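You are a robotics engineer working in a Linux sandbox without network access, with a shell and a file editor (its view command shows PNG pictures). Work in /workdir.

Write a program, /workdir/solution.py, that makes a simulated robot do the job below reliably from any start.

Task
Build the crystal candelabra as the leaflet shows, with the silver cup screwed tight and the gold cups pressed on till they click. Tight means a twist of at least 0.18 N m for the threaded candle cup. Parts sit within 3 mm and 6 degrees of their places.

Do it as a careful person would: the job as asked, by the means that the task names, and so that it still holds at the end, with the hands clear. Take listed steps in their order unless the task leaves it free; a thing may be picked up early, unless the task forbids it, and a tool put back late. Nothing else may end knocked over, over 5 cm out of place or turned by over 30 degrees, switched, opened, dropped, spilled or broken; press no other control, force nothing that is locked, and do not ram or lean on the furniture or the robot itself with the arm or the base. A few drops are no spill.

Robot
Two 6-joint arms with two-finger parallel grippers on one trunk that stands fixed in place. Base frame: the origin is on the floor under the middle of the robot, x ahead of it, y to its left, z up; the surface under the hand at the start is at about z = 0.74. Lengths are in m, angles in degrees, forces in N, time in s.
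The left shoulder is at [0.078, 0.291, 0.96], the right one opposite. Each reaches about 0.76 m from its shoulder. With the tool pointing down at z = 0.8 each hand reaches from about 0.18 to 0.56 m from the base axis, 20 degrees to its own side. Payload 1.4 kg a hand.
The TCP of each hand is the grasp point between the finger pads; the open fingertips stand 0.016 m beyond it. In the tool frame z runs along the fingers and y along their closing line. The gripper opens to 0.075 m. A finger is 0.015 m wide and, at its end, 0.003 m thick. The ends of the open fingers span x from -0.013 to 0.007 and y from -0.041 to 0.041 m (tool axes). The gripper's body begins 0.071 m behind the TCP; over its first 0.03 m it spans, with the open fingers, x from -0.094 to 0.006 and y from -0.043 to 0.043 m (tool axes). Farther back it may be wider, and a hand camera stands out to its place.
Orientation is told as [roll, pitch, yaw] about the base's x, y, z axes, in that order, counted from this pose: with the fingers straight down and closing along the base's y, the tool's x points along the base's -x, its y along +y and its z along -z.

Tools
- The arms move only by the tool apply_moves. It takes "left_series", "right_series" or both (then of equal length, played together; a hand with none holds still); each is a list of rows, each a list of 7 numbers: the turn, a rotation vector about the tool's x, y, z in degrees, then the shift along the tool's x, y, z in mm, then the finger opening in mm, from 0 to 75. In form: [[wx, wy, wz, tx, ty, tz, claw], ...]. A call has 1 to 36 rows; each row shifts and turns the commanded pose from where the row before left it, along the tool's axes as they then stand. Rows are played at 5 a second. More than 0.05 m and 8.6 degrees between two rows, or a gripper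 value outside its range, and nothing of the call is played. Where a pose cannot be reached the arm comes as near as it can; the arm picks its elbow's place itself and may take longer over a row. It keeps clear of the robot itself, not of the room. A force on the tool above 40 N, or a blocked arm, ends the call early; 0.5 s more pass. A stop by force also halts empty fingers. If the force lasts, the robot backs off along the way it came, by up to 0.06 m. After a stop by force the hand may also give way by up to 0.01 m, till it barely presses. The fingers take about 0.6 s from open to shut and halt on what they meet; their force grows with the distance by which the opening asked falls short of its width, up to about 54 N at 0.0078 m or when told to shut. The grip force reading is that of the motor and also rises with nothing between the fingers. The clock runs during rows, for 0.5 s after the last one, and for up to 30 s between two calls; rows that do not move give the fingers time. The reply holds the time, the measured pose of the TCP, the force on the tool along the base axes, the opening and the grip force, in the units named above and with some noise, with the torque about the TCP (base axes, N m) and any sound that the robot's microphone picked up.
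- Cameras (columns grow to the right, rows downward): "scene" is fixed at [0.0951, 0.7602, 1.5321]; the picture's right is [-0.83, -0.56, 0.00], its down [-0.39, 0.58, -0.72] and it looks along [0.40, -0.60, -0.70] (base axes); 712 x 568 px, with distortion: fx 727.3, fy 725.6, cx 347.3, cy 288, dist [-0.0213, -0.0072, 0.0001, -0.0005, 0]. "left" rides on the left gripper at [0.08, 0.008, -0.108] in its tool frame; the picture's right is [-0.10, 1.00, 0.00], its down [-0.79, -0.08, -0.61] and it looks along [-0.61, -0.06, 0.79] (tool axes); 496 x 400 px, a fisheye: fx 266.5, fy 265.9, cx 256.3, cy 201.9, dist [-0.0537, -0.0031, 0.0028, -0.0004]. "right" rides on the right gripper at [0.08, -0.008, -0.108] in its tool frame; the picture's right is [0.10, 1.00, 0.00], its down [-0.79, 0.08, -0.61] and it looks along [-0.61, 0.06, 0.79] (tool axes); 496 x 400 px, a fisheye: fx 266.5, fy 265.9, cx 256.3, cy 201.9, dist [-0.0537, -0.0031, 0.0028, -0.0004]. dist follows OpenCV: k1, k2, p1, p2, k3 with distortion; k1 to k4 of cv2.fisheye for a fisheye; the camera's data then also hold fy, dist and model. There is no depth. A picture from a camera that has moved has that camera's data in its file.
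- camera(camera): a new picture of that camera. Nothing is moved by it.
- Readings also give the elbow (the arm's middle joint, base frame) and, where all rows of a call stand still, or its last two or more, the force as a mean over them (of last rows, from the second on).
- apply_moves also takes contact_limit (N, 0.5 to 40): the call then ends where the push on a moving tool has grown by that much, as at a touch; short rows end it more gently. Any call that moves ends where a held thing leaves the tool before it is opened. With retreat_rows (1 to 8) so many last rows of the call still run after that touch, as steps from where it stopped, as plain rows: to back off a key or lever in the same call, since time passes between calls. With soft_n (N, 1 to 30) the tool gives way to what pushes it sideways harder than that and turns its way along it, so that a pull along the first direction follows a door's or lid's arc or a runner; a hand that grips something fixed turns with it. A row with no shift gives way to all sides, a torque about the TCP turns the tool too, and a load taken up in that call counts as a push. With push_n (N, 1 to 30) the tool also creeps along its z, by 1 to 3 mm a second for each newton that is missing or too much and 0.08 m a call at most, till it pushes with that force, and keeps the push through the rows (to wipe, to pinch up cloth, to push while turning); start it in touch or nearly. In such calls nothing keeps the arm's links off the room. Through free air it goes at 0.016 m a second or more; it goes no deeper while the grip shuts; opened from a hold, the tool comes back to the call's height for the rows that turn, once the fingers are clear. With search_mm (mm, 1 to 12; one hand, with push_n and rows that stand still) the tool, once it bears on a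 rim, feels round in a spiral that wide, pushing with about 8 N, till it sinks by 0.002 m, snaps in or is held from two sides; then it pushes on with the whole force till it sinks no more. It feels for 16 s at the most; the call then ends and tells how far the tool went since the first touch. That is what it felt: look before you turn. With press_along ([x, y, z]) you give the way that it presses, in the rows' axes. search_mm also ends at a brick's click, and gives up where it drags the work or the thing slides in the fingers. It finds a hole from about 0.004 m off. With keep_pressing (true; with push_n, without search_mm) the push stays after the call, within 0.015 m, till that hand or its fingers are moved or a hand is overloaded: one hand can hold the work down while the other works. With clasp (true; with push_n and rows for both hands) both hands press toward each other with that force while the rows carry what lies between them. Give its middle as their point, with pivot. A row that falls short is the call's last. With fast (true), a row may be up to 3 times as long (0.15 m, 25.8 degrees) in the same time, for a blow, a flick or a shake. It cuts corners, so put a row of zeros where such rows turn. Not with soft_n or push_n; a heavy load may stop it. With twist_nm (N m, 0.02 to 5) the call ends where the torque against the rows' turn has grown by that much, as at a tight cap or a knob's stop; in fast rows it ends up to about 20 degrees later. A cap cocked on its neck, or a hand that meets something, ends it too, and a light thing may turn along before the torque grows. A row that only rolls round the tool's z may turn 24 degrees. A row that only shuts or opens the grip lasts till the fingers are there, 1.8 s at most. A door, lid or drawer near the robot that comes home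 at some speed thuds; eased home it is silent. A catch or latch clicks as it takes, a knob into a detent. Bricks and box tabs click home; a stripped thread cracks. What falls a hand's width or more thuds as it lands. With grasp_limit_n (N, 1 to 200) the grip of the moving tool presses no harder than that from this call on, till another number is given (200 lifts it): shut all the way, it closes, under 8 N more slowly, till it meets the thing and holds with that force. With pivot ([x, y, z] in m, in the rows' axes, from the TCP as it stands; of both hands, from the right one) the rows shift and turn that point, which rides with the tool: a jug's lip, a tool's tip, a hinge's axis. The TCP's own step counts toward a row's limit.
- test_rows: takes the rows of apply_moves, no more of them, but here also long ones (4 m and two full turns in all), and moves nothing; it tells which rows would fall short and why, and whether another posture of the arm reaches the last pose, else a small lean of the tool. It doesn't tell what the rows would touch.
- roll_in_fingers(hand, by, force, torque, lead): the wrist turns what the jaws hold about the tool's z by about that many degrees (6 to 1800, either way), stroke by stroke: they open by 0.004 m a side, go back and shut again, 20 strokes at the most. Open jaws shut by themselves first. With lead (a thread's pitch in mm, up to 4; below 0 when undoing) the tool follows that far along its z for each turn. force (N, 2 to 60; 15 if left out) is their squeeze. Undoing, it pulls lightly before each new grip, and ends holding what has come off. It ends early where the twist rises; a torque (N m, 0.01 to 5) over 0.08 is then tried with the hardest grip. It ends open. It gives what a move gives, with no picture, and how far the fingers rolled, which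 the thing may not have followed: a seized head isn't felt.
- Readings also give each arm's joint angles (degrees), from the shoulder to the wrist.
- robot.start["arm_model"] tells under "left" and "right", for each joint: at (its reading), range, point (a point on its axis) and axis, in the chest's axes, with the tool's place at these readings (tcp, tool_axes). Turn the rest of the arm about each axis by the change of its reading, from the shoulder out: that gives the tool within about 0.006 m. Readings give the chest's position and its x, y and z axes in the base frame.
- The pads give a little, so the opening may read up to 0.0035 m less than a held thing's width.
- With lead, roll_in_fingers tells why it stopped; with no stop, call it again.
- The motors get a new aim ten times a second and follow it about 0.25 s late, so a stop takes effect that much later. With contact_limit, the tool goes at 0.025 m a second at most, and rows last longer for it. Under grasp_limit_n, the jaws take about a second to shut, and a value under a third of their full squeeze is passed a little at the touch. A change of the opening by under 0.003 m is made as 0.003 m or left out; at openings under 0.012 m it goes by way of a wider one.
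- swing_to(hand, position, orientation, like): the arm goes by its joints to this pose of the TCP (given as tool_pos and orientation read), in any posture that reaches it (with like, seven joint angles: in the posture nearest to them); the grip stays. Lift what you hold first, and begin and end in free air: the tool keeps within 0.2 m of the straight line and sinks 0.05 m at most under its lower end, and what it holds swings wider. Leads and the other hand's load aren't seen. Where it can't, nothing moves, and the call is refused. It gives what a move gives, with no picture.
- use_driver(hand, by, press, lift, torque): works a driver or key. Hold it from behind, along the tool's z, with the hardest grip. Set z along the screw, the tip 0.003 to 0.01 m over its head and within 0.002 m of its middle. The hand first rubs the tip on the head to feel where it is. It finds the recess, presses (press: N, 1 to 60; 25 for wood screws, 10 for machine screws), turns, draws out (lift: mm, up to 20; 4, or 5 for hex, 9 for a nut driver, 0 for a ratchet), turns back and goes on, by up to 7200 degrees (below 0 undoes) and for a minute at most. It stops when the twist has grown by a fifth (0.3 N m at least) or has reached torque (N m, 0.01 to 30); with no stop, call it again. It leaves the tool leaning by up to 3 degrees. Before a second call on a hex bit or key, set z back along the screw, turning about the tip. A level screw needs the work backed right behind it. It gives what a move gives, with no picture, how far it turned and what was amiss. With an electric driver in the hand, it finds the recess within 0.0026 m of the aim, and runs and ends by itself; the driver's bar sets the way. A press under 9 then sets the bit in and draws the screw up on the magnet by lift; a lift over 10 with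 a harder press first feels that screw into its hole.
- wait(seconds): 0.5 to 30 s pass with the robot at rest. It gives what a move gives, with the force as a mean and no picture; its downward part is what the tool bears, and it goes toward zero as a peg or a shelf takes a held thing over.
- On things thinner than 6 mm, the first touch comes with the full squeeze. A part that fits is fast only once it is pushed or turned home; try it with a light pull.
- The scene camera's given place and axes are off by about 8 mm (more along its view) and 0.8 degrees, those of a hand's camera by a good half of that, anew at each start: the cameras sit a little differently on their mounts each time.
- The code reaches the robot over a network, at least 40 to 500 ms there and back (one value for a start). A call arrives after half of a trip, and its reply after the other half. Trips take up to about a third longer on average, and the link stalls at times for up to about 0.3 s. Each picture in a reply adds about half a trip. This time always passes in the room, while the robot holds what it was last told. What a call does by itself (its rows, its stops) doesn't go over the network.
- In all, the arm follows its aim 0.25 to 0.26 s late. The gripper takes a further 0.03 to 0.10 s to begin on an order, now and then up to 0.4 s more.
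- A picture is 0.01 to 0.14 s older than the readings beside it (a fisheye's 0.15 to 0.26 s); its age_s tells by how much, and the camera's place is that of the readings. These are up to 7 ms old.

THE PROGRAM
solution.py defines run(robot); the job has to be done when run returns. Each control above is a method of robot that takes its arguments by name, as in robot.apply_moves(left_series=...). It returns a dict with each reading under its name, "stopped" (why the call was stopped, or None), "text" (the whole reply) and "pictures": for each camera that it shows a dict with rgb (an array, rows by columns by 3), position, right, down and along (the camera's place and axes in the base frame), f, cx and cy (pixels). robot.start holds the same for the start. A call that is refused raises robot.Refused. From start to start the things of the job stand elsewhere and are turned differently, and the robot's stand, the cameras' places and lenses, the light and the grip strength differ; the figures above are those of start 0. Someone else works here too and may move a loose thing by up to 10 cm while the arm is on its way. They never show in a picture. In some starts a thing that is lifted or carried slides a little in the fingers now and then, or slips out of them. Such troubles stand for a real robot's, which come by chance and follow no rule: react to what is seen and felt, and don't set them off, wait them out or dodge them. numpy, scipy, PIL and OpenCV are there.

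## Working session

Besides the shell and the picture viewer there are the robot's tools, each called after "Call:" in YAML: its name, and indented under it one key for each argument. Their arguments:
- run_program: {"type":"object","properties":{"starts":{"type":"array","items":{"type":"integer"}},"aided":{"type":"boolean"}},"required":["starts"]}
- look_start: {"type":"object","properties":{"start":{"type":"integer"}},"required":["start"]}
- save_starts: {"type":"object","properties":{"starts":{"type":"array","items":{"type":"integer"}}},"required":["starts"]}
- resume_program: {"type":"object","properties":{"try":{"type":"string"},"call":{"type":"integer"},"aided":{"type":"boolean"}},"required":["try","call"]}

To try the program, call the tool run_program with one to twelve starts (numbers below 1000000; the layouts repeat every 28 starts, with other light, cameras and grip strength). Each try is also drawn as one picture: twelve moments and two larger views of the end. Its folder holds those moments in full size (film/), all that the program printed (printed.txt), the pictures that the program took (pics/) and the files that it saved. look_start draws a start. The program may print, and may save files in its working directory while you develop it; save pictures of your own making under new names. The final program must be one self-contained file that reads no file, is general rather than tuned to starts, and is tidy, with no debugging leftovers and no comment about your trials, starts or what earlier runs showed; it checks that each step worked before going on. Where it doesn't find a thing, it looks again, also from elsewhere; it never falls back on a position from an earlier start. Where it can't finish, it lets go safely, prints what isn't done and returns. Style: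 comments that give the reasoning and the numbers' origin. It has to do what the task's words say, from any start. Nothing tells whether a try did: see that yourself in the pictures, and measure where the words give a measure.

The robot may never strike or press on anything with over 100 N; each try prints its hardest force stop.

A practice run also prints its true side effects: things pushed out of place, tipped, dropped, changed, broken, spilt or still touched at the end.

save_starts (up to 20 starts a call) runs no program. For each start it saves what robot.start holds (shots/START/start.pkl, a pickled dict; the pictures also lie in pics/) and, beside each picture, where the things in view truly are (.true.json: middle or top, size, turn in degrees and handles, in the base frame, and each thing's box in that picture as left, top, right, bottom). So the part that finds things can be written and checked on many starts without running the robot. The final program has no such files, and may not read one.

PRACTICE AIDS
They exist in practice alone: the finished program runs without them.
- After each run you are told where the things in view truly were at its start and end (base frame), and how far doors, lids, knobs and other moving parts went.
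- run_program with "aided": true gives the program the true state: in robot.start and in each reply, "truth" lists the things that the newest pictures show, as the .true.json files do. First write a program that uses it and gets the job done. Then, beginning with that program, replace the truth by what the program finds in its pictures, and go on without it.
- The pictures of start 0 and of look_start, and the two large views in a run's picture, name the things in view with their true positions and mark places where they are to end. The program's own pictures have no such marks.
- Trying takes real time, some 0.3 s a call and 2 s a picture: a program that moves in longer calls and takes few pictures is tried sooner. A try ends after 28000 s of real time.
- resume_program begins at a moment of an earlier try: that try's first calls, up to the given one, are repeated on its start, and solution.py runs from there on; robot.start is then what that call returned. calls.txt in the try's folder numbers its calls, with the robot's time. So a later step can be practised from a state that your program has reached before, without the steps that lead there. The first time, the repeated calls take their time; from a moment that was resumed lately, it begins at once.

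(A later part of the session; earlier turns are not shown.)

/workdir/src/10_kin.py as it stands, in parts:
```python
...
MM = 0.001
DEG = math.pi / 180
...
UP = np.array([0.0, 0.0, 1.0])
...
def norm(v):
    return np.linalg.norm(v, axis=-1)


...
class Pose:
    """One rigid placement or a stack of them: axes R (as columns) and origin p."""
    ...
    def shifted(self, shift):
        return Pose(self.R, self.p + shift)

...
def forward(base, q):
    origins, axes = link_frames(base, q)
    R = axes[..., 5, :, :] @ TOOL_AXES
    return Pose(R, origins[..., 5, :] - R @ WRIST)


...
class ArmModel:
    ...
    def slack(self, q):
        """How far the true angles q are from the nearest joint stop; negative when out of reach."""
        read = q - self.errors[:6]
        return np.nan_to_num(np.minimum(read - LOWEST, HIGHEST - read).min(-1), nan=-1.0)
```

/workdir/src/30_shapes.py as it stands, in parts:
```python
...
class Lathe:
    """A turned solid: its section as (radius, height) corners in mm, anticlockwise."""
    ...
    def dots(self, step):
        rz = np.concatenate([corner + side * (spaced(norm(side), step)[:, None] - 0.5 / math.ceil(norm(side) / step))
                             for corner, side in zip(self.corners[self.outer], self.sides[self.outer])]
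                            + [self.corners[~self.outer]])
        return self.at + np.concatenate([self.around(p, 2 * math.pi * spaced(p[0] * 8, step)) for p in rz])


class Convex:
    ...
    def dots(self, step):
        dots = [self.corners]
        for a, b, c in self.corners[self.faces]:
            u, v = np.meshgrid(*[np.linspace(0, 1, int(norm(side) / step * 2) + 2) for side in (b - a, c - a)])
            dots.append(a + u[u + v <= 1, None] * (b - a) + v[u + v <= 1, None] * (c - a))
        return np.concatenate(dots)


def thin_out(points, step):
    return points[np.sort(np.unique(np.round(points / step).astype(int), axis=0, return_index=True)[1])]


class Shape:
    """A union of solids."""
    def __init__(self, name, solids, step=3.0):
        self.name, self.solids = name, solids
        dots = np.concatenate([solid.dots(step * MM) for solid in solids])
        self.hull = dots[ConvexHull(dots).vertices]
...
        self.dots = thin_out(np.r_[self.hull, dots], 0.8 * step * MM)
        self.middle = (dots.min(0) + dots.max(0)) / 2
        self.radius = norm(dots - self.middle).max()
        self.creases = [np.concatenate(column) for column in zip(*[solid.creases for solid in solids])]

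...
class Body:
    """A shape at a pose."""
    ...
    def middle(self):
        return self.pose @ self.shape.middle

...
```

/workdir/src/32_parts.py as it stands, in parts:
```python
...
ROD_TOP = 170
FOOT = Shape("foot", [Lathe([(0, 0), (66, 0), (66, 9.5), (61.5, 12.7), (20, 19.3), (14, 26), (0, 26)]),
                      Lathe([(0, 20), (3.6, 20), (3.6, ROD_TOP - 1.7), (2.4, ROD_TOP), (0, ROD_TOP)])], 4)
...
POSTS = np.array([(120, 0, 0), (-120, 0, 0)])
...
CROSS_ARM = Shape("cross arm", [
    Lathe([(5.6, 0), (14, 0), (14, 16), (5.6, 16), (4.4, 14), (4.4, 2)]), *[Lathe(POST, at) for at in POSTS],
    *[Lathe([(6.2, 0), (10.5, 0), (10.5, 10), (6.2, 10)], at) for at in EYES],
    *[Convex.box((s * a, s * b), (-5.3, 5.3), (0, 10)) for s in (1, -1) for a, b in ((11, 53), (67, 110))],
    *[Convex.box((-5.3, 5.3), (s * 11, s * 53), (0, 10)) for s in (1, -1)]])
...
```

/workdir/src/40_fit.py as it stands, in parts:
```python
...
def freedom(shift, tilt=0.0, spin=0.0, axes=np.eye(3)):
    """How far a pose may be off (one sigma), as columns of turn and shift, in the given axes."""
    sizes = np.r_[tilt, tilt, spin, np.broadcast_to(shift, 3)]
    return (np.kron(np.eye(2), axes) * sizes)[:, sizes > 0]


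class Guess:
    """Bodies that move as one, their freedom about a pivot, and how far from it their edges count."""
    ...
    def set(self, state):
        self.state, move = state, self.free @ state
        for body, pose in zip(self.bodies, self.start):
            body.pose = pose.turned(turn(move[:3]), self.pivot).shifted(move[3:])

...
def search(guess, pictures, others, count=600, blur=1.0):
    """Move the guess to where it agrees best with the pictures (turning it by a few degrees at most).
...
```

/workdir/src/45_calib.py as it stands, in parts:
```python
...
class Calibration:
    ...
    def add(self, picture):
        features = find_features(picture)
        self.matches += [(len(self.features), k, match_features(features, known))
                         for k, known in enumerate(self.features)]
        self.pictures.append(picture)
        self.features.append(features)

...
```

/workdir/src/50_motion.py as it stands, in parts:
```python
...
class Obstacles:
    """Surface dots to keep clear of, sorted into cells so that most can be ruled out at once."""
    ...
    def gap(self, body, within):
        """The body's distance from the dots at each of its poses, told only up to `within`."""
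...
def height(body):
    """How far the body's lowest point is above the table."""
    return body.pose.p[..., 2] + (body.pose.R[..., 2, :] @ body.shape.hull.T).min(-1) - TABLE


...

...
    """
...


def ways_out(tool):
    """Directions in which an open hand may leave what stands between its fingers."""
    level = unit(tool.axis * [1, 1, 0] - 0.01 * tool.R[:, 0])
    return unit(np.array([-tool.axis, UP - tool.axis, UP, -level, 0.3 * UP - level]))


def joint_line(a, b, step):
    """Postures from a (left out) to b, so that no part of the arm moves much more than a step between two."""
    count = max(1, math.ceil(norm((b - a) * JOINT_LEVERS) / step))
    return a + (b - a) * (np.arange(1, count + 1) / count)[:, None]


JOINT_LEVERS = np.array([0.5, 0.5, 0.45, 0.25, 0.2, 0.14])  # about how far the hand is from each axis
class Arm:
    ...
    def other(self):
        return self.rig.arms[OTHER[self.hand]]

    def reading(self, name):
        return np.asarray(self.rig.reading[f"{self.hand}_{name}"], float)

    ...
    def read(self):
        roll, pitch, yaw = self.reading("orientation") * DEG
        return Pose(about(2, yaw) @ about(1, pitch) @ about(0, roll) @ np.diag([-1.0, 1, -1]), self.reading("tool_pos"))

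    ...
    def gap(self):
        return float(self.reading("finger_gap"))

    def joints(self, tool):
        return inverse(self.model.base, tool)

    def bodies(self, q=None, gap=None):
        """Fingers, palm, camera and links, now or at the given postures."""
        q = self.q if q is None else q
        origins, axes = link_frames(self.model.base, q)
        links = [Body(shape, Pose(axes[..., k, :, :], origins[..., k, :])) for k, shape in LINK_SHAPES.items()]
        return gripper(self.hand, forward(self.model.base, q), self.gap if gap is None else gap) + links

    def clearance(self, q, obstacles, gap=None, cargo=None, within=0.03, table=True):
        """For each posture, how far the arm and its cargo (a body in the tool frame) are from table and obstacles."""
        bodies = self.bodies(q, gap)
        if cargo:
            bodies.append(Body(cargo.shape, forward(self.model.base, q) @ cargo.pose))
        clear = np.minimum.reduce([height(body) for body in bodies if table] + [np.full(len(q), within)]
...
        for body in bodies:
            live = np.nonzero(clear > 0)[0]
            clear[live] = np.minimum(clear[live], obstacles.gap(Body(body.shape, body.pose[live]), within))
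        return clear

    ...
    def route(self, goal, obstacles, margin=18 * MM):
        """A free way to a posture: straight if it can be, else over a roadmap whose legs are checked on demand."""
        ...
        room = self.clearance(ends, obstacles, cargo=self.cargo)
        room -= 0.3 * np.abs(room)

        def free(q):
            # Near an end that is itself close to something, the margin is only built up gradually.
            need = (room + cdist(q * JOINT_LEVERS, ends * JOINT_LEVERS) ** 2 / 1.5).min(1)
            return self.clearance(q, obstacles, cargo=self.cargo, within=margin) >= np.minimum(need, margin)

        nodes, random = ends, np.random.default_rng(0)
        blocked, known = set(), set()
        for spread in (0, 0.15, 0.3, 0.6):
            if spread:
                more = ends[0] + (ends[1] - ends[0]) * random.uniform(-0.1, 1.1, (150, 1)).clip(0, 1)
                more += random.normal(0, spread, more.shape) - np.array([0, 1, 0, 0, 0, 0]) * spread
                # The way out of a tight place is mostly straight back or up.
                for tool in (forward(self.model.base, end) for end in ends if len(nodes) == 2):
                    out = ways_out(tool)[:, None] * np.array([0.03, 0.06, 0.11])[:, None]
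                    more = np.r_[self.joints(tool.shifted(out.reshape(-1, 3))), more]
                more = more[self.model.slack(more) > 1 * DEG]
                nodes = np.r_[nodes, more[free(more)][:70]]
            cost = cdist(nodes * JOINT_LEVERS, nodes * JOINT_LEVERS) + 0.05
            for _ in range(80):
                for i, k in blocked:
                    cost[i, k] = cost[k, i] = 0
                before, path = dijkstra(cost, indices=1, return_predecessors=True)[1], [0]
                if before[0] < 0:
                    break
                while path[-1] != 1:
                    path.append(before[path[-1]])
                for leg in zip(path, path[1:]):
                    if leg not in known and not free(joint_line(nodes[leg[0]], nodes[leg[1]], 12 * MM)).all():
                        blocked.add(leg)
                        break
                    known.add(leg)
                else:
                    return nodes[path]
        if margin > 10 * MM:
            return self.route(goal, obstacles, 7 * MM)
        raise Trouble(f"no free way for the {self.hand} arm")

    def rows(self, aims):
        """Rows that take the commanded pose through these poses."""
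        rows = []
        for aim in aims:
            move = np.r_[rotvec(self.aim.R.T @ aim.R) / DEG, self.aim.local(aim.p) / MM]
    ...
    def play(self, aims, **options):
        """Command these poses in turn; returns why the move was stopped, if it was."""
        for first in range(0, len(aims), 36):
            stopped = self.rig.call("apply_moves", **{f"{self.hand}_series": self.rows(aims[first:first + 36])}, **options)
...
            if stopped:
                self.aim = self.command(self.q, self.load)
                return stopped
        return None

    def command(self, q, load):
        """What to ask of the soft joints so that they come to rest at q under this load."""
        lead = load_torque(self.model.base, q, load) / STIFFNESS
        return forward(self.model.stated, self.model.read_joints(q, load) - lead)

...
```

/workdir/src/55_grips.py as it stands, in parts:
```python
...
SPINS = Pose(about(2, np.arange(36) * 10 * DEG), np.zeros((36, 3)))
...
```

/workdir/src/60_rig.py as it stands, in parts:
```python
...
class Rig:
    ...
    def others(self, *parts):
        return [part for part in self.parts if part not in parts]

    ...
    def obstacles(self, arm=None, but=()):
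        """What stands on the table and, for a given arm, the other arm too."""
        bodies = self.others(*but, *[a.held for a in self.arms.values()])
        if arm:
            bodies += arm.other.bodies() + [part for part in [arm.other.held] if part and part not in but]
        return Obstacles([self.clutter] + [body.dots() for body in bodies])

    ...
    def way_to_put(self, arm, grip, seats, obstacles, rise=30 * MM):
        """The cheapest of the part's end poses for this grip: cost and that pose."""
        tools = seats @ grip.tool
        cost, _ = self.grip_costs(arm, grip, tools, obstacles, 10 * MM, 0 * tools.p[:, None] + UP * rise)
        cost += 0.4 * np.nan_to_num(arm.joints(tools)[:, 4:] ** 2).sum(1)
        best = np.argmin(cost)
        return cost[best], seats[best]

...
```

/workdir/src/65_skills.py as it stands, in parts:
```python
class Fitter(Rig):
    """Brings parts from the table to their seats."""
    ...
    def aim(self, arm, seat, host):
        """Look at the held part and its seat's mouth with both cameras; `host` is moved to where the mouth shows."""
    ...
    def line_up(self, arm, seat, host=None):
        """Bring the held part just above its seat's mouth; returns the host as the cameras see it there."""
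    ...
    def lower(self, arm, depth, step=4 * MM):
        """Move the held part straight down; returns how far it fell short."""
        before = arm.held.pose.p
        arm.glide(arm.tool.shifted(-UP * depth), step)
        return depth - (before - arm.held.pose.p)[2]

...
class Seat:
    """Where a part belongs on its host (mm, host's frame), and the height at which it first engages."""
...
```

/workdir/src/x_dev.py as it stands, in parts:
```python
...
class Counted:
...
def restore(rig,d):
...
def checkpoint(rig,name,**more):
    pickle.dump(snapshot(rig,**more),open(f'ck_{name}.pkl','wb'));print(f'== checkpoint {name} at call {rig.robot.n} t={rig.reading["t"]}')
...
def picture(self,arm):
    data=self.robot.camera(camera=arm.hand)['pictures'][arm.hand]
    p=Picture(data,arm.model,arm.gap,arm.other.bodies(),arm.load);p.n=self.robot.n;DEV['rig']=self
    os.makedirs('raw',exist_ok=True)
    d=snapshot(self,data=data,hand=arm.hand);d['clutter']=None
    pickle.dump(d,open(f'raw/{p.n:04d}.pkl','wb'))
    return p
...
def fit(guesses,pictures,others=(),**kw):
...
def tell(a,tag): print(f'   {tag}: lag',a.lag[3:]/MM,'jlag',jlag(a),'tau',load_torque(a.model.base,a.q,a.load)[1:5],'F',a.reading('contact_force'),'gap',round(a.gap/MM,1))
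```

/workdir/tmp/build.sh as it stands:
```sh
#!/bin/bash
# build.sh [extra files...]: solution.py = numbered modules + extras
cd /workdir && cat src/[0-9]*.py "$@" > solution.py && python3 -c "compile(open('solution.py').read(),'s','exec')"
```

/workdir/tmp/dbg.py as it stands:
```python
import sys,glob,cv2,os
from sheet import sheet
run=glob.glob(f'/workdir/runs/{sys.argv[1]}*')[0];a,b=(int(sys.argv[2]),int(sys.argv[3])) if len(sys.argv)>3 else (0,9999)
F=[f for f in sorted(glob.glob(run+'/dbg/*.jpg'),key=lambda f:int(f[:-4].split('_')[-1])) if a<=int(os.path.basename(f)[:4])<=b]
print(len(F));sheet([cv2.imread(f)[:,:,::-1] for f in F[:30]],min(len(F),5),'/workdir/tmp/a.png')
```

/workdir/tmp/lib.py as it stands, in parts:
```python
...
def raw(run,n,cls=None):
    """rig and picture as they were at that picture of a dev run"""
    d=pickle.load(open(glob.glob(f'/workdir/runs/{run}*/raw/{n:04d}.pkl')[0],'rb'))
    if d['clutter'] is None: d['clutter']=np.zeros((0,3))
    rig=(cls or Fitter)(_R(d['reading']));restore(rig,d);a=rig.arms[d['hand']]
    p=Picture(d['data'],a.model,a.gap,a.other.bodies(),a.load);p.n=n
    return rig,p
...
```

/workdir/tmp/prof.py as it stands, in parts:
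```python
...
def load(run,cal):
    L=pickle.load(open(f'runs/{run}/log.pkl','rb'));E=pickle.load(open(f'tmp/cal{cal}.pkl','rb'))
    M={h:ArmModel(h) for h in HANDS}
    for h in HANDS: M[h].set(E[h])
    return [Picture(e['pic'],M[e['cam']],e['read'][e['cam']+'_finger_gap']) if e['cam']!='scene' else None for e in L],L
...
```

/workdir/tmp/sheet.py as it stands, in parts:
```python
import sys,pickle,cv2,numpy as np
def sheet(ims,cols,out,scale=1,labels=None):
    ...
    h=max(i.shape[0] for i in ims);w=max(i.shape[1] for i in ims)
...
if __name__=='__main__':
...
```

```bash
cd /workdir; python3 - <<'E'
import re
p='src/50_motion.py';s=open(p).read()
s=s.replace('''        # The trunk and the stands are behind x = 0.14; only the hand could swing into them.
        clear = np.minimum.reduce([height(body) for body in bodies if table] + [np.full(len(q), within)]
                                  + [body.middle[:, 0] - 0.14 - 0.6 * body.shape.radius for body in bodies[:4]])
''','''        clear = np.minimum.reduce([height(body) for body in bodies if table] + [np.full(len(q), within)]
                                  + [off_trunk(body) for body in bodies[:4] + bodies[6:]])
''')
s=s.replace('''def ways_out(tool):''','''def off_trunk(body):
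    """How far a body is from where the controller would hold it off the robot itself.

    Postures that it refuses come within about 0.025 m of a bench (x up to 0.153, z up to 0.855) or of
    the arms' stands on it (0.054 m round each first axis, z up to 1.005).
    """
    x, y, z = np.moveaxis(body.pose.p[..., None, :] + body.shape.corners @ body.pose.R.swapaxes(-1, -2), -1, 0)
    stand = np.hypot(np.maximum(np.hypot(x - 0.06, np.abs(y) - 0.3) - 0.054, 0), np.maximum(z - 1.005, 0))
    return np.minimum(np.hypot(np.maximum(x - 0.153, 0), np.maximum(z - 0.855, 0)), stand).min(-1) - 0.022


def ways_out(tool):''')
s=s.replace('''            if stopped:
                self.aim = self.command(self.q, self.load)
                return stopped
''','''            if not stopped and "out of reach" in self.rig.reading["text"]:
                stopped = "held back by its reach"
            if stopped:
                self.aim = self.command(self.q, self.load)
                return stopped
''')
open(p,'w').write(s)
p='src/30_shapes.py';s=open(p).read()
s=s.replace('''        self.dots = thin_out(''','''        self.corners = thin_out(self.hull, 10 * MM)
        self.dots = thin_out(''')
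open(p,'w').write(s)
p='src/32_parts.py';s=open(p).read()
s=s.replace('''STAND = Shape("stand", [Lathe([(0, -220), (65, -220), (65, 45), (0, 45)])], 20)\n''','').replace(" (mm), and the stand."," (mm).")
open(p,'w').write(s)
E
grep -n "out of reach" runs/019_start0/printed.txt | head -3 | cut -c1-400
echo "CK,FIRST,LAST,SKIP='/workdir/runs/019_start0/ck_dish0.pkl','dish1','silver',['drop3']" > tmp/ck.py; tmp/build.sh src/x_dev.py tmp/e8.py tmp/ck.py
```

```text
35:   [235] apply_moves: left hand out of reach, approached as far as the arm can: row 14 (row 14: the arm would meet the robot's body; short by 0.031 m and 5.0 degrees)
37:   [237] apply_moves: left hand out of reach, approached as far as the arm can: row 1 (row 1: the arm would meet the robot's body; short by 0.008 m and 1.0 degrees)
38:   [238] apply_moves: left hand out of reach, approached as far as the arm can: row 1 (row 1: the arm would meet the robot's body; short by 0.008 m and 1.0 degrees)
```

Call:
resume_program:
  try: "019_start0"
  call: 233

```text
start 0: the program ran to its end; ended at 467 s after 33 calls; force stops 0; side effects: candelabra dish is still touched; picture: runs/021_start0/film.png
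truly, at the start (base frame, m): candelabra foot middle [0.593, 0.098, 0.825], turned 177.0 degrees; large crystal ball middle [0.558, 0.48, 0.757], turned 179.0 degrees; spacer ring middle [0.503, -0.009, 0.747], turned 154.0 degrees; large crystal ball middle [0.494, -0.072, 0.757], turned -54.0 degrees; cross arm middle [0.375, 0.275, 0.761], turned -90.0 degrees; small crystal ball middle [0.494, 0.473, 0.755], turned 12.0 degrees; drip dish middle [0.405, -0.082, 0.746], turned 130.0 degrees; drip dish middle [0.264, -0.048, 0.746], turned -59.0 degrees; drip dish middle [0.314, -0.134, 0.746], turned -173.0 degrees; taper candle middle [0.579, -0.202, 0.798], turned -92.0 degrees; taper candle middle [0.577, -0.263, 0.798], turned -92.0 degrees; taper candle middle [0.574, -0.325, 0.798], turned -92.0 degrees; crystal drop middle [0.505, 0.294, 0.746], turned -125.0 degrees; crystal drop middle [0.456, 0.045, 0.746], turned 74.0 degrees; crystal drop middle [0.727, 0.462, 0.746], turned -122.0 degrees; crystal drop middle [0.627, 0.453, 0.746], turned 91.0 degrees
truly, at the end (base frame, m): candelabra foot middle [0.355, 0.026, 0.825], turned 154.0 degrees; large crystal ball middle [0.355, 0.026, 0.831], turned 130.0 degrees; spacer ring middle [0.355, 0.026, 0.807], turned 170.0 degrees; large crystal ball middle [0.356, 0.026, 0.783], turned -29.0 degrees; cross arm middle [0.355, 0.026, 0.869], turned -100.0 degrees; small crystal ball middle [0.355, 0.027, 0.879], turned -48.0 degrees; drip dish middle [0.356, 0.026, 0.9], turned 160.0 degrees; drip dish middle [0.334, -0.091, 0.882], turned -20.0 degrees; drip dish middle [0.312, -0.133, 0.776], turned -173.0 degrees; taper candle middle [0.579, -0.202, 0.798], turned -92.0 degrees; taper candle middle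 [0.577, -0.263, 0.798], turned -92.0 degrees; taper candle middle [0.574, -0.325, 0.798], turned -92.0 degrees; crystal drop middle [0.365, 0.086, 0.841], turned -14.0 degrees; crystal drop middle [0.414, 0.017, 0.841], turned -48.0 degrees; crystal drop middle [0.727, 0.462, 0.746], turned -122.0 degrees; crystal drop middle [0.627, 0.453, 0.746], turned 91.0 degrees
##### dish1
PLAN drip dish 2.41 left 0 42 [ 3.   0.  11.5] False 2.1
   fit@[236] drip dish s=0.38 n=597 d=[ 0.55 -0.38  0.  ] r=[0. 0. 0.]
   lifted: lag [ 1.73  0.39 -0.35] jlag [ 0.15  0.09  0.01 -0.2   0.13  0.34] tau [0.12 0.08 0.03 0.01] F [ 0.2 -0.3 -1. ] gap 53.0
   fit@[242] drip dish s=0.35 n=471 d=[ 0.02 -0.87 -0.35] r=[0.22 0.48 0.  ]
   fit@[245, 246] foot s=0.41 n=1075 d=[-0.05  0.29 -0.18] r=[0. 0. 0.]; cross arm s=0.47 n=1697 d=[ 0.05 -0.14  0.09] r=[-0.12  0.14  0.33]
   fit@[245, 246] drip dish s=0.43 n=742 d=[-0.54  0.79  0.41] r=[-1.02 -0.4  -0.  ]; cross arm s=0.39 n=495 d=[-0.26 -0.32  0.01] r=[0. 0. 0.]
   fit@[248, 249] drip dish s=0.39 n=743 d=[-0.08  0.23  0.04] r=[-0.2   0.04 -0.  ]; cross arm s=0.38 n=436 d=[-0.4  -0.16  0.14] r=[0. 0. 0.]
   entering [ 0.91 -1.05 -2.07] [-0.82  0.92 -0.91]
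   entering [ 1.03 -1.18 -7.77] [-0.94  1.05 -1.14]
   room for 5 of 6
   sunk [ 0.76 -0.55  1.08] [ 1.73  1.05 -2.19]
   fit@[257, 258] foot s=0.41 n=1092 d=[-0.16  0.34  0.18] r=[0. 0. 0.]; cross arm s=0.49 n=1322 d=[-0.01  0.05 -0.03] r=[-0.08  0.06  0.57]
   fit@[257, 258] drip dish s=0.51 n=1012 d=[ 0.14 -0.68  0.91] r=[0.03 0.07 0.  ]
   SEATED drip dish [-0.62  1.18  0.4 ] 0.1
== checkpoint dish1 at call 258 t=446.7
##### dish2
PLAN drip dish 1.62 right 0 48 [ 3.   0.  11.5] False 2.0
   fit@[261] drip dish s=0.28 n=530 d=[-2.79 -3.61  0.  ] r=[0. 0. 0.]
   lifted: lag [-1.71 -0.93 -1.02] jlag [ 0.06 -0.09  0.36 -0.11 -0.23 -0.04] tau [ 0.08  0.07  0.03 -0.02] F [-0.1  0.   0.6] gap 53.0
   fit@[266] drip dish s=0.43 n=384 d=[-0.45 -0.32  0.06] r=[-1.84  1.1  -0.03]
Traceback (most recent call last):
  File "solution.py", line 1689, in run
    print('#####',name);arm=bring(rig,parts[0],seat,pitch,**kw)
                            ~~~~~^^^^^^^^^^^^^^^^^^^^^^^^^^^^^^
  File "solution.py", line 1661, in bring
    rig.travel(arm,arm.joints(tool));rig.watch(arm,seat.host.pose@seat.mouth)
    ~~~~~~~~~~^^^^^^^^^^^^^^^^^^^^^^
  File "solution.py", line 1226, in travel
    arm.follow(arm.route(q, obstacles))
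               ~~~~~~~~~^^^^^^^^^^^^^^
  File "solution.py", line 1028, in route
    return self.route(goal, obstacles, 7 * MM)
           ~~~~~~~~~~^^^^^^^^^^^^^^^^^^^^^^^^^
  File "solution.py", line 1029, in route
    raise Trouble(f"no free way for the {self.hand} arm")
<run_path>.Trouble: no free way for the right arm
robot time spent 27.83983016014099 11.925209767
```

```bash
cd /workdir/tmp; cat > t.py <<'E'
from lib import *
rig,p=raw('021',266);rig.clutter=pickle.load(open('world0.pkl','rb'))['clutter']
arm=rig.arms['right'];A=[q for q in rig.parts if q.shape is CROSS_ARM][0]
seat=Seat(A,POSTS[1]+[0,0,28],42,.8)
tops=Pose(np.eye(3),seat.host.pose@seat.mouth-UP*min(seat.depth,12*MM))@SPINS
c,pose=rig.way_to_put(arm,arm.way,tops,rig.obstacles());print(c,pose.p)
tool=Pose(pose.R,seat.host.pose@seat.mouth+UP*18*MM)@arm.way.tool
q=arm.joints(tool);print(q/DEG,arm.q/DEG,arm.other.tool.p,arm.other.q/DEG)
for o in (rig.obstacles(),rig.obstacles(arm)): print(arm.clearance(np.array([arm.q,q]),o,cargo=arm.cargo))
near = Obstacles([body.dots() for body in arm.other.bodies()])
print(min(near.gap(b, 0.03).min() for b in arm.bodies(joint_line(arm.q, q, 0.03))))
print([off_trunk(b) for b in arm.bodies(np.array([arm.q,q]))])
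E
python3 t.py
```

```text
0.005124680718489882 [0.38 0.14 0.88]
[55.78 28.11  2.78 11.98 -4.46  4.66] [ 18.35   9.12  69.45 -24.54  33.32 -36.74] [0.33 0.38 1.03] [15.99 -8.38 12.57 61.16 -2.32  5.97]
[0.01 0.02]
[0.01 0.02]
0.03
[array([0.06, 0.16]), array([0.14, 0.21]), array([0.07, 0.17]), array([0.07, 0.12]), array([-0.02, -0.02]), array([0.08, 0.15]), array([0.06, 0.19])]
```

```bash
cd /workdir/tmp; cat >> t.py <<'E'
o=rig.obstacles(arm);T=arm.tool
for w in ways_out(T):
    qq=arm.joints(T.shifted(w*np.array([.01,.02,.03,.06,.11])[:,None]));print(w,arm.model.slack(qq)/DEG,arm.clearance(np.nan_to_num(qq),o,cargo=arm.cargo)/MM)
for w in ways_out(tool):
    qq=arm.joints(tool.shifted(w*np.array([.01,.02,.03,.06,.11])[:,None]));print(w,arm.model.slack(qq)/DEG,arm.clearance(np.nan_to_num(qq),o,cargo=arm.cargo)/MM)
print([o.gap(b,.05)/MM for b in arm.bodies(arm.q[None])],o.gap(Body(arm.held.shape,arm.held.pose[None]),.05))
E
python3 t.py | tail -11
```

```text
[-0.29 -0.68  0.67] [14.93 14.6  14.44 14.99 19.23] [19.97 27.49 30.   30.   30.  ]
[-0.16 -0.37  0.91] [15.48 15.7  16.07 18.11 24.11] [17.36 21.65 26.01 30.   30.  ]
[0. 0. 1.] [16.02 16.75 17.62 20.94 28.41] [14.23 14.94 15.78 12.61 -1.66]
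[-0.4  -0.92 -0.01] [14.23 13.16 12.22 10.32 10.86] [18.72 25.73 29.79 29.5  17.97]
[-0.38 -0.88  0.28] [14.44 13.6  12.92 11.86 13.85] [20.36 29.   30.   30.   19.92]
[-0.48 -0.57  0.67] [77.63 76.93 76.15 73.4  67.53] [21.21 25.89 30.   30.   30.  ]
[-0.26 -0.31  0.91] [76.79 75.28 73.72 68.82 59.95] [22.93 29.32 30.   30.   30.  ]
[0. 0. 1.] [76.2  74.11 72.   65.52 53.94] [23.75 30.   30.   30.   30.  ]
[-0.64 -0.77 -0.01] [78.97 75.97 73.06 64.85 52.61] [16.46 16.39 17.27 15.24  3.93]
[-0.62 -0.74  0.28] [78.65 77.03 74.64 68.02 58.63] [18.48 20.42 22.93 26.19 24.31]
[array([14.45]), array([13.01]), array([12.]), array([37.13]), array([50.]), array([50.]), array([50.])] [0.05]
```

```bash
cd /workdir; python3 - <<'E'
p='src/50_motion.py';s=open(p).read()
a=s.index("        nodes, random = ends, np.random.default_rng(0)");b=s.index("        if margin > 10 * MM:")
s=s[:a]+'''        nodes, random = ends, np.random.default_rng(0)
        blocked, known = {}, set()
        for spread in (0, 0.15, 0.3, 0.6):
            if spread:
                more = ends[0] + (ends[1] - ends[0]) * random.uniform(-0.1, 1.1, (150, 1)).clip(0, 1)
                more += random.normal(0, spread, more.shape) - np.array([0, 1, 0.5, -1, 0, 0]) * spread
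                # The way out of a tight place is mostly straight back or up.
                for tool in (forward(self.model.base, end) for end in ends if len(nodes) == 2):
                    out = ways_out(tool)[:, None] * np.array([0.03, 0.06, 0.11])[:, None]
                    more = np.r_[self.joints(tool.shifted(np.r_[out.reshape(-1, 3), out[:, 2] + 0.1 * UP])), more]
                more = more[self.model.slack(more) > 1 * DEG]
                nodes = np.r_[nodes, more[free(more)][:80]]
            cost, hands = cdist(nodes * JOINT_LEVERS, nodes * JOINT_LEVERS) + 0.05, forward(self.model.base, nodes).p
            legs, news = hands - hands[:, None], list(blocked.items())
            for _ in range(80):
                # Legs that take the hand past a place where another leg was blocked are tried later.
                for (i, k), place in news:
                    share = np.clip((legs * (place - hands)[:, None]).sum(2) / (norm(legs) ** 2 + 1e-9), 0, 1)
                    cost += 0.08 * np.exp(-(norm((hands - place)[:, None] + share[..., None] * legs) / 0.04) ** 2)
                    cost[i, k] = cost[k, i] = np.inf
                before, path = dijkstra(cost, indices=1, return_predecessors=True)[1], [0]
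                if before[0] < 0:
                    break
                while path[-1] != 1:
                    path.append(before[path[-1]])
                for leg in zip(path, path[1:]):
                    if leg not in known:
                        line = joint_line(nodes[leg[0]], nodes[leg[1]], 12 * MM)
                        if len(hits := line[~free(line)]):
                            news = [(leg, forward(self.model.base, hits[len(hits) // 2]).p)]
                            blocked.update(news)
                            break
                    known.add(leg)
                else:
                    return nodes[path]
'''+s[b:]
open(p,'w').write(s)
E
cd tmp; cat >> t.py <<'E'
t=time.time();r=arm.route(q,o);print(time.time()-t);print(r/DEG,forward(arm.model.base,r).p)
E
python3 t.py | tail -13
```

```text
[-0.26 -0.31  0.91] [76.79 75.28 73.72 68.82 59.95] [22.93 29.32 30.   30.   30.  ]
[0. 0. 1.] [76.2  74.11 72.   65.52 53.94] [23.75 30.   30.   30.   30.  ]
[-0.64 -0.77 -0.01] [78.97 75.97 73.06 64.85 52.61] [16.46 16.39 17.27 15.24  3.93]
[-0.62 -0.74  0.28] [78.65 77.03 74.64 68.02 58.63] [18.48 20.42 22.93 26.19 24.31]
[array([14.45]), array([13.01]), array([12.]), array([37.13]), array([50.]), array([50.]), array([50.])] [0.05]
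0.323624849319458
[[ 18.35   9.12  69.45 -24.54  33.32 -36.74]
 [ -2.26   4.93  62.6  -20.5   31.29 -21.13]
 [ 17.96  -0.67  44.25 -10.76  16.69 -31.48]
 [ 55.78  28.11   2.78  11.98  -4.46   4.66]] [[ 0.31 -0.14  0.79]
 [ 0.39 -0.23  0.83]
 [ 0.46 -0.14  0.94]
 [ 0.37  0.14  0.93]]
```

```bash
cd /workdir; echo "CK,FIRST,LAST,SKIP='/workdir/runs/021_start0/ck_dish1.pkl','dish2','silver',['drop3']" > tmp/ck.py; tmp/build.sh src/x_dev.py tmp/e8.py tmp/ck.py
```

```text
(no output)
```

Call:
resume_program:
  try: "021_start0"
  call: 258

```text
start 0: the program ran to its end; ended at 556 s after 57 calls; force stops 0; side effects: candelabra cup is still touched; picture: runs/022_start0/film.png
truly, at the start (base frame, m): candelabra foot middle [0.593, 0.098, 0.825], turned 177.0 degrees; large crystal ball middle [0.558, 0.48, 0.757], turned 179.0 degrees; spacer ring middle [0.503, -0.009, 0.747], turned 154.0 degrees; large crystal ball middle [0.494, -0.072, 0.757], turned -54.0 degrees; cross arm middle [0.375, 0.275, 0.761], turned -90.0 degrees; small crystal ball middle [0.494, 0.473, 0.755], turned 12.0 degrees; drip dish middle [0.405, -0.082, 0.746], turned 130.0 degrees; drip dish middle [0.264, -0.048, 0.746], turned -59.0 degrees; drip dish middle [0.314, -0.134, 0.746], turned -173.0 degrees; taper candle middle [0.579, -0.202, 0.798], turned -92.0 degrees; taper candle middle [0.577, -0.263, 0.798], turned -92.0 degrees; taper candle middle [0.574, -0.325, 0.798], turned -92.0 degrees; crystal drop middle [0.505, 0.294, 0.746], turned -125.0 degrees; crystal drop middle [0.456, 0.045, 0.746], turned 74.0 degrees; crystal drop middle [0.727, 0.462, 0.746], turned -122.0 degrees; crystal drop middle [0.627, 0.453, 0.746], turned 91.0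 degrees
truly, at the end (base frame, m): candelabra foot middle [0.355, 0.026, 0.825], turned 154.0 degrees; large crystal ball middle [0.355, 0.026, 0.831], turned 130.0 degrees; spacer ring middle [0.355, 0.026, 0.807], turned 170.0 degrees; large crystal ball middle [0.356, 0.026, 0.783], turned -29.0 degrees; cross arm middle [0.355, 0.026, 0.869], turned -100.0 degrees; small crystal ball middle [0.355, 0.027, 0.879], turned -48.0 degrees; drip dish middle [0.356, 0.026, 0.9], turned 160.0 degrees; drip dish middle [0.334, -0.091, 0.882], turned -20.0 degrees; drip dish middle [0.376, 0.145, 0.882], turned 171.0 degrees; taper candle middle [0.579, -0.202, 0.798], turned -92.0 degrees; taper candle middle [0.577, -0.263, 0.798], turned -92.0 degrees; taper candle middle [0.574, -0.325, 0.798], turned -92.0 degrees; crystal drop middle [0.365, 0.086, 0.841], turned -14.0 degrees; crystal drop middle [0.414, 0.017, 0.841], turned -48.0 degrees; crystal drop middle [0.727, 0.462, 0.746], turned -122.0 degrees; crystal drop middle [0.627, 0.453, 0.746], turned 91.0 degrees
##### dish2
PLAN drip dish 1.62 right 0 48 [ 3.   0.  11.5] False 2.2
   fit@[261] drip dish s=0.30 n=521 d=[ 0.3  -1.99  0.  ] r=[0. 0. 0.]
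   lifted: lag [-2.11 -0.88 -0.9 ] jlag [ 0.16 -0.25  0.27  0.34 -0.33 -0.15] tau [ 0.08  0.07  0.03 -0.02] F [ 0.5 -0.6  0. ] gap 53.0
   fit@[266] drip dish s=0.44 n=398 d=[-0.88  0.05 -0.71] r=[-1.35  0.87 -0.  ]
   fit@[269, 270] foot s=0.44 n=1402 d=[ 0.17 -0.72 -0.24] r=[0. 0. 0.]; cross arm s=0.46 n=2181 d=[ 0.    0.07 -0.01] r=[ 0.27 -0.04 -0.28]
   fit@[269, 270] drip dish s=0.45 n=670 d=[ 0.65  1.05 -0.5 ] r=[ 0.16  0.15 -0.01]; cross arm s=0.47 n=508 d=[-0.38  0.31  0.05] r=[0. 0. 0.]
   fit@[272, 273] drip dish s=0.44 n=685 d=[ 0.07  0.86 -0.69] r=[ 0.25 -0.75  0.01]; cross arm s=0.43 n=431 d=[0.4  0.3  0.18] r=[0. 0. 0.]
   entering [ 1.02 -0.22  0.36] [-0.84  0.05 -3.37]
   fit@[277, 278] foot s=0.41 n=1641 d=[-0.13 -0.46 -0.13] r=[0. 0. 0.]; cross arm s=0.46 n=2259 d=[-0.06 -0.18 -0.01] r=[0.04 0.01 0.09]
   fit@[277, 278] drip dish s=0.45 n=679 d=[0.28 0.02 0.28] r=[ 0.02 -0.   -0.01]; cross arm s=0.45 n=503 d=[-0.41  0.44 -0.07] r=[0. 0. 0.]
   fit@[280, 281] drip dish s=0.40 n=686 d=[ 0.42  0.05 -0.07] r=[-0.19  0.37 -0.03]; cross arm s=0.42 n=457 d=[-0.68  0.62 -0.01] r=[0. 0. 0.]
   entering [-0.64 -0.28 -2.47] [ 0.57 -0.36 -0.53]
   entering [-0.41 -0.15 -7.57] [ 0.34 -0.43 -0.98]
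   room for 5 of 6
   sunk [-0.27 -0.42  0.64] [-0.54  1.11  0.72]
   fit@[289, 290] foot s=0.41 n=1533 d=[ 0.14 -0.35 -0.05] r=[0. 0. 0.]; cross arm s=0.44 n=1927 d=[ 0.07 -0.27 -0.09] r=[0.09 0.1  0.05]
   fit@[289, 290] drip dish s=0.41 n=988 d=[-0.92  1.11  0.05] r=[ 0.12 -0.12  0.  ]
   SEATED drip dish [-0.08  0.21 -0.14] 0.4
== checkpoint dish2 at call 290 t=495.5
##### silver
PLAN silver cup 3.95 right 0 -102 [0. 0. 6.] True 6.3
   fit@[292] silver cup s=0.34 n=346 d=[-0.36  1.    0.  ] r=[0.   0.   0.19]
   lifted: lag [-0.83  0.06  2.16] jlag [-0.   -0.44  0.27  0.14 -0.01  0.13] tau [ 0.17  0.08 -0.04 -0.02] F [ 1.1  1.1 -1.8] gap 27.5
   fit@[299] silver cup s=0.54 n=285 d=[ 2.58 -0.16  0.63] r=[0.18 0.25 0.28]
   fit@[302, 303] silver cup s=0.45 n=599 d=[-0.45  0.11 -0.73] r=[0.42 0.13 0.14]
   fit@[311, 312] silver cup s=0.27 n=549 d=[-0.38 -0.16  0.85] r=[ 0.29  1.22 -1.96]
   taken over 0 [ 3.   0.  11.5]
== checkpoint silver_above at call 315 t=556.2
robot time spent 55.28461980819702 13.276425985
```

```bash
cd /workdir/tmp; rm -f a.png; python3 dbg.py 022 269 315
```

```text
22
```

View /workdir/tmp/a.png

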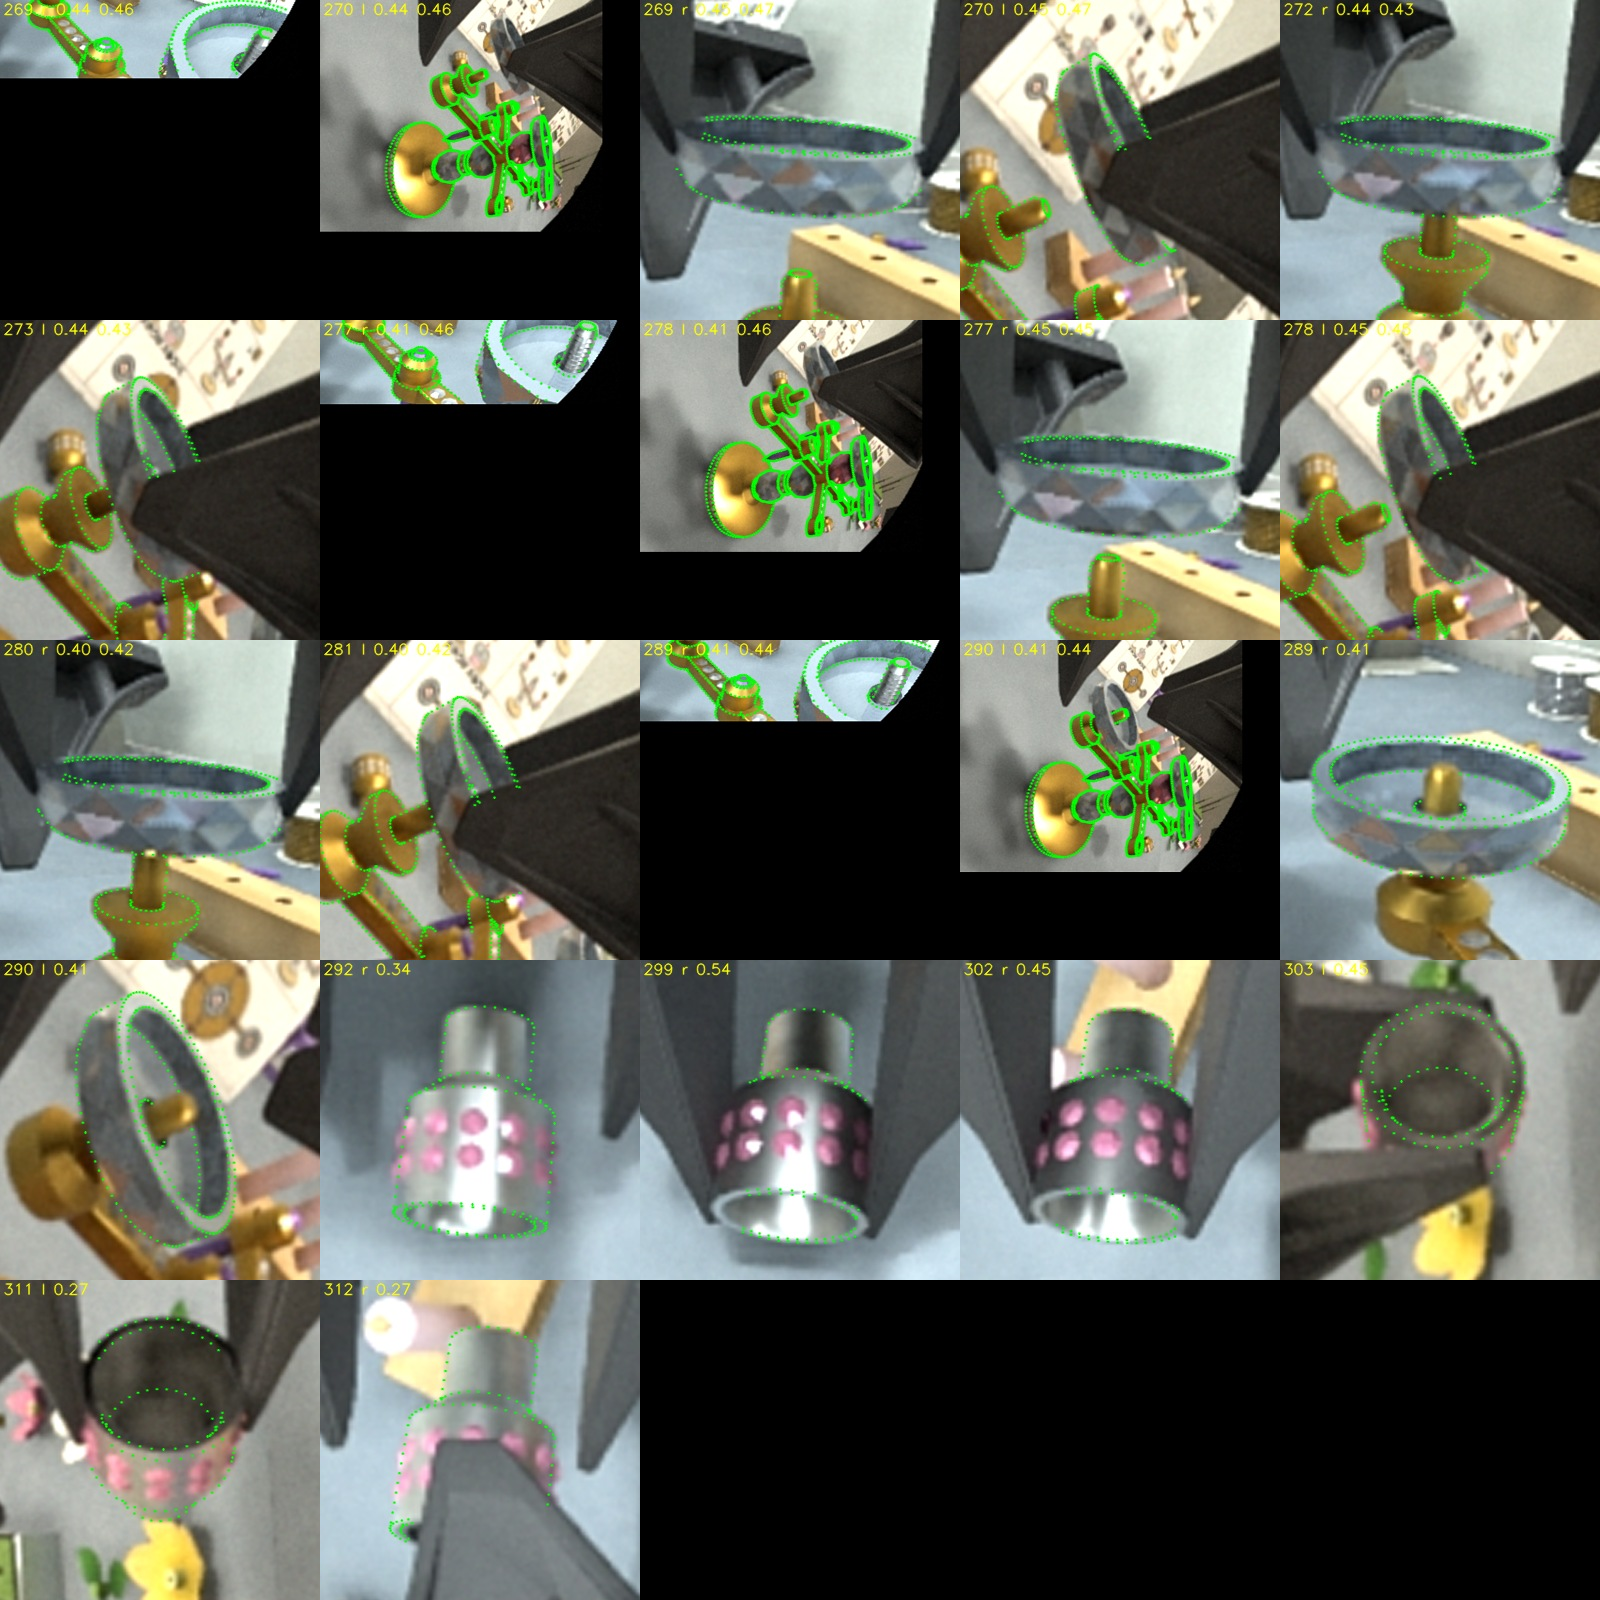

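```bash
cd /workdir; cat > tmp/e11.py <<'E'
def run(robot):
    rig=Fitter(Counted(robot));restore(rig,pickle.load(open('/workdir/runs/022_start0/ck_silver_above.pkl','rb')));L,R=rig.arms['left'],rig.arms['right']
    foot=[p for p in rig.parts if p.shape is FOOT][0];seat=Seat(foot,(0,0,158),ROD_TOP)
    arm=L if L.held else R;part=arm.held
    host=rig.line_up(arm,seat);mouth=host.pose@seat.mouth;lag=arm.lag
    print('tool axis',arm.tool.axis,'part',part.pose.axis,'in tool',arm.grip.p/MM,arm.q/DEG)
    for k in range(8):
        rig.lower(arm,1.5*MM);print('  at',(part.pose.p-mouth)/MM,(arm.lag-lag)[3:]/MM,arm.reading('contact_force'))
        if (arm.lag-lag)[5]<-2.5*MM: break
    rig.aim(arm,seat,host);checkpoint(rig,'touch')
    for k in range(3):
        r=rig.robot.roll_in_fingers(hand=arm.hand,by=720,force=25,torque=0.25,lead=1.25);rig.reading=r
        print(r['text'][:200] if k==0 else '',r['t'],[x for x in r if not x.startswith(('left','right'))]);tell(arm,'rolled');print((arm.tool.p-mouth)/MM,arm.q/DEG,arm.reading('ft_torque'))
        p=rig.picture(arm.other);g=Guess([part],freedom(np.array([1,1,3])*MM,2*DEG));search(g,[p],rig.others(part));fit([g],[p],rig.others(part));print('cup at',(part.pose.p-mouth)/MM,part.pose.axis)
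        checkpoint(rig,f'roll{k}')
E
tmp/build.sh src/x_dev.py tmp/e11.py
```

```text
(no output)
```

Call:
resume_program:
  try: "022_start0"
  call: 315

```text
start 0: the program ran to its end; ended at 691 s after 22 calls; force stops 0; side effects: candelabra dish is still touched; candelabra cup is still touched; picture: runs/023_start0/film.png
truly, at the start (base frame, m): candelabra foot middle [0.593, 0.098, 0.825], turned 177.0 degrees; large crystal ball middle [0.558, 0.48, 0.757], turned 179.0 degrees; spacer ring middle [0.503, -0.009, 0.747], turned 154.0 degrees; large crystal ball middle [0.494, -0.072, 0.757], turned -54.0 degrees; cross arm middle [0.375, 0.275, 0.761], turned -90.0 degrees; small crystal ball middle [0.494, 0.473, 0.755], turned 12.0 degrees; drip dish middle [0.405, -0.082, 0.746], turned 130.0 degrees; drip dish middle [0.264, -0.048, 0.746], turned -59.0 degrees; drip dish middle [0.314, -0.134, 0.746], turned -173.0 degrees; taper candle middle [0.579, -0.202, 0.798], turned -92.0 degrees; taper candle middle [0.577, -0.263, 0.798], turned -92.0 degrees; taper candle middle [0.574, -0.325, 0.798], turned -92.0 degrees; crystal drop middle [0.505, 0.294, 0.746], turned -125.0 degrees; crystal drop middle [0.456, 0.045, 0.746], turned 74.0 degrees; crystal drop middle [0.727, 0.462, 0.746], turned -122.0 degrees; crystal drop middle [0.627, 0.453, 0.746], turned 91.0 degrees
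truly, at the end (base frame, m): candelabra foot middle [0.355, 0.026, 0.825], turned 154.0 degrees; large crystal ball middle [0.355, 0.026, 0.831], turned 130.0 degrees; spacer ring middle [0.355, 0.026, 0.807], turned 170.0 degrees; large crystal ball middle [0.356, 0.026, 0.783], turned -29.0 degrees; cross arm middle [0.355, 0.026, 0.869], turned -100.0 degrees; small crystal ball middle [0.355, 0.027, 0.879], turned -43.0 degrees; drip dish middle [0.355, 0.024, 0.901], turned -98.0 degrees; drip dish middle [0.335, -0.091, 0.882], turned -19.0 degrees; drip dish middle [0.375, 0.145, 0.882], turned 171.0 degrees; taper candle middle [0.579, -0.202, 0.798], turned -92.0 degrees; taper candle middle [0.577, -0.263, 0.798], turned -92.0 degrees; taper candle middle [0.574, -0.325, 0.798], turned -92.0 degrees; crystal drop middle [0.364, 0.086, 0.841], turned -13.0 degrees; crystal drop middle [0.415, 0.017, 0.841], turned -48.0 degrees; crystal drop middle [0.727, 0.462, 0.746], turned -122.0 degrees; crystal drop middle [0.627, 0.453, 0.746], turned 91.0 degrees
4  0.68 -0.47] [-0.29 -0.44  1.4 ] [ 0.8  0.5 -1.3]
  at [ 1.08  0.22 -0.85] [-0.69 -0.05  0.3 ] [-1.6  1.3 -1.6]
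  at [ 0.52  0.08 -2.37] [-0.18  0.13  0.3 ] [ 0.4  0.5 -0.9]
  at [ 0.27  0.34 -3.98] [ 0.02 -0.08  0.41] [-2.8  1.8 -1.6]
  at [-0.02  0.59 -6.82] [ 0.13 -0.21  1.7 ] [-5.4  3.3 -4.6]
  at [ 0.17  0.27 -6.58] [ 0.13 -0.02  0.01] [-4.8  2.4 -2. ]
  at [ 0.46  0.38 -7.15] [-0.07 -0.23 -0.89] [-1.5  0.8  1.4]
   fit@[330, 331] silver cup s=0.53 n=482 d=[-0.33 -0.28  0.01] r=[-0.29  0.25  0.  ]; foot s=0.00 n=4 d=[0. 0. 0.] r=[0. 0. 0.]
== checkpoint touch at call 331 t=572.3
   [332] roll_in_fingers: fingers rolled: 502.0 | strokes: 8
t: 667.3
left_tool_pos: [0.3601, 0.0333, 0.9215]
left_orientation: [-2.5, -1.2, -135.4]
left_contact_force: [0.7, -0.9, -0.7]
left_mean force: [1.31, -1.16, -0.39]
left_ft_torque: [0.0, -0.01, 0.0]
le 667.3 ['stopped', 'text', 't', 'chest position', 'chest axes', 'fingers rolled', 'strokes', 'pictures']
   rolled: lag [-0.37 -1.3  21.04] jlag [  11.92    1.9    -7.41    5.29    0.7  -164.3 ] tau [ 0.19  0.12 -0.   -0.02] F [ 0.7 -0.9 -0.7] gap 75.1
[ 2.34  0.3  11.25] [-47.82  32.63 -13.12  71.42  -1.56  88.96] [ 0.   -0.01  0.  ]
   fit@[333] silver cup s=0.61 n=180 d=[ 0.15 -0.13 -1.24] r=[ 0.38 -0.12  0.  ]
cup at [ 0.18 -0.06 -8.39] [ 0. -0.  1.]
== checkpoint roll0 at call 333 t=667.3
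   [334] roll_in_fingers: fingers rolled: 0.0 | strokes: 0 | stopped: the grip shut on nothing
 687.7 ['stopped', 'text', 't', 'chest position', 'chest axes', 'fingers rolled', 'strokes', 'pictures']
   rolled: lag [ 3.83 -3.21 18.4 ] jlag [  5.55 -11.9   14.9   -6.17  -3.7  -56.74] tau [ 0.19  0.1  -0.03  0.  ] F [-3.   1.8  0.9] gap 36.0
[-0.71  3.69 11.79] [-41.45  46.48 -35.44  82.73   2.93 -18.61] [ 0.12 -0.01  0.05]
   fit@[335] silver cup s=0.00 n=0 d=[0. 0. 0.] r=[0. 0. 0.]
cup at [ 0.18 -0.06 -8.39] [ 0. -0.  1.]
== checkpoint roll1 at call 335 t=687.7
   [336] roll_in_fingers: fingers rolled: 0.0 | strokes: 0 | stopped: the jaws are shut, and hold nothing
 690.5 ['stopped', 'text', 't', 'chest position', 'chest axes', 'fingers rolled', 'strokes', 'pictures']
   rolled: lag [ 3.84 -3.21 18.4 ] jlag [  5.54 -12.02  15.1   -6.33  -3.66 -56.75] tau [ 0.19  0.1  -0.03  0.  ] F [-2.4  1.4  1.1] gap 36.0
[-0.71  3.69 11.77] [-41.44  46.61 -35.64  82.9    2.89 -18.6 ] [ 0.14 -0.02  0.02]
   fit@[337] silver cup s=0.00 n=0 d=[0. 0. 0.] r=[0. 0. 0.]
cup at [ 0.18 -0.06 -8.39] [ 0. -0.  1.]
== checkpoint roll2 at call 337 t=690.5
```

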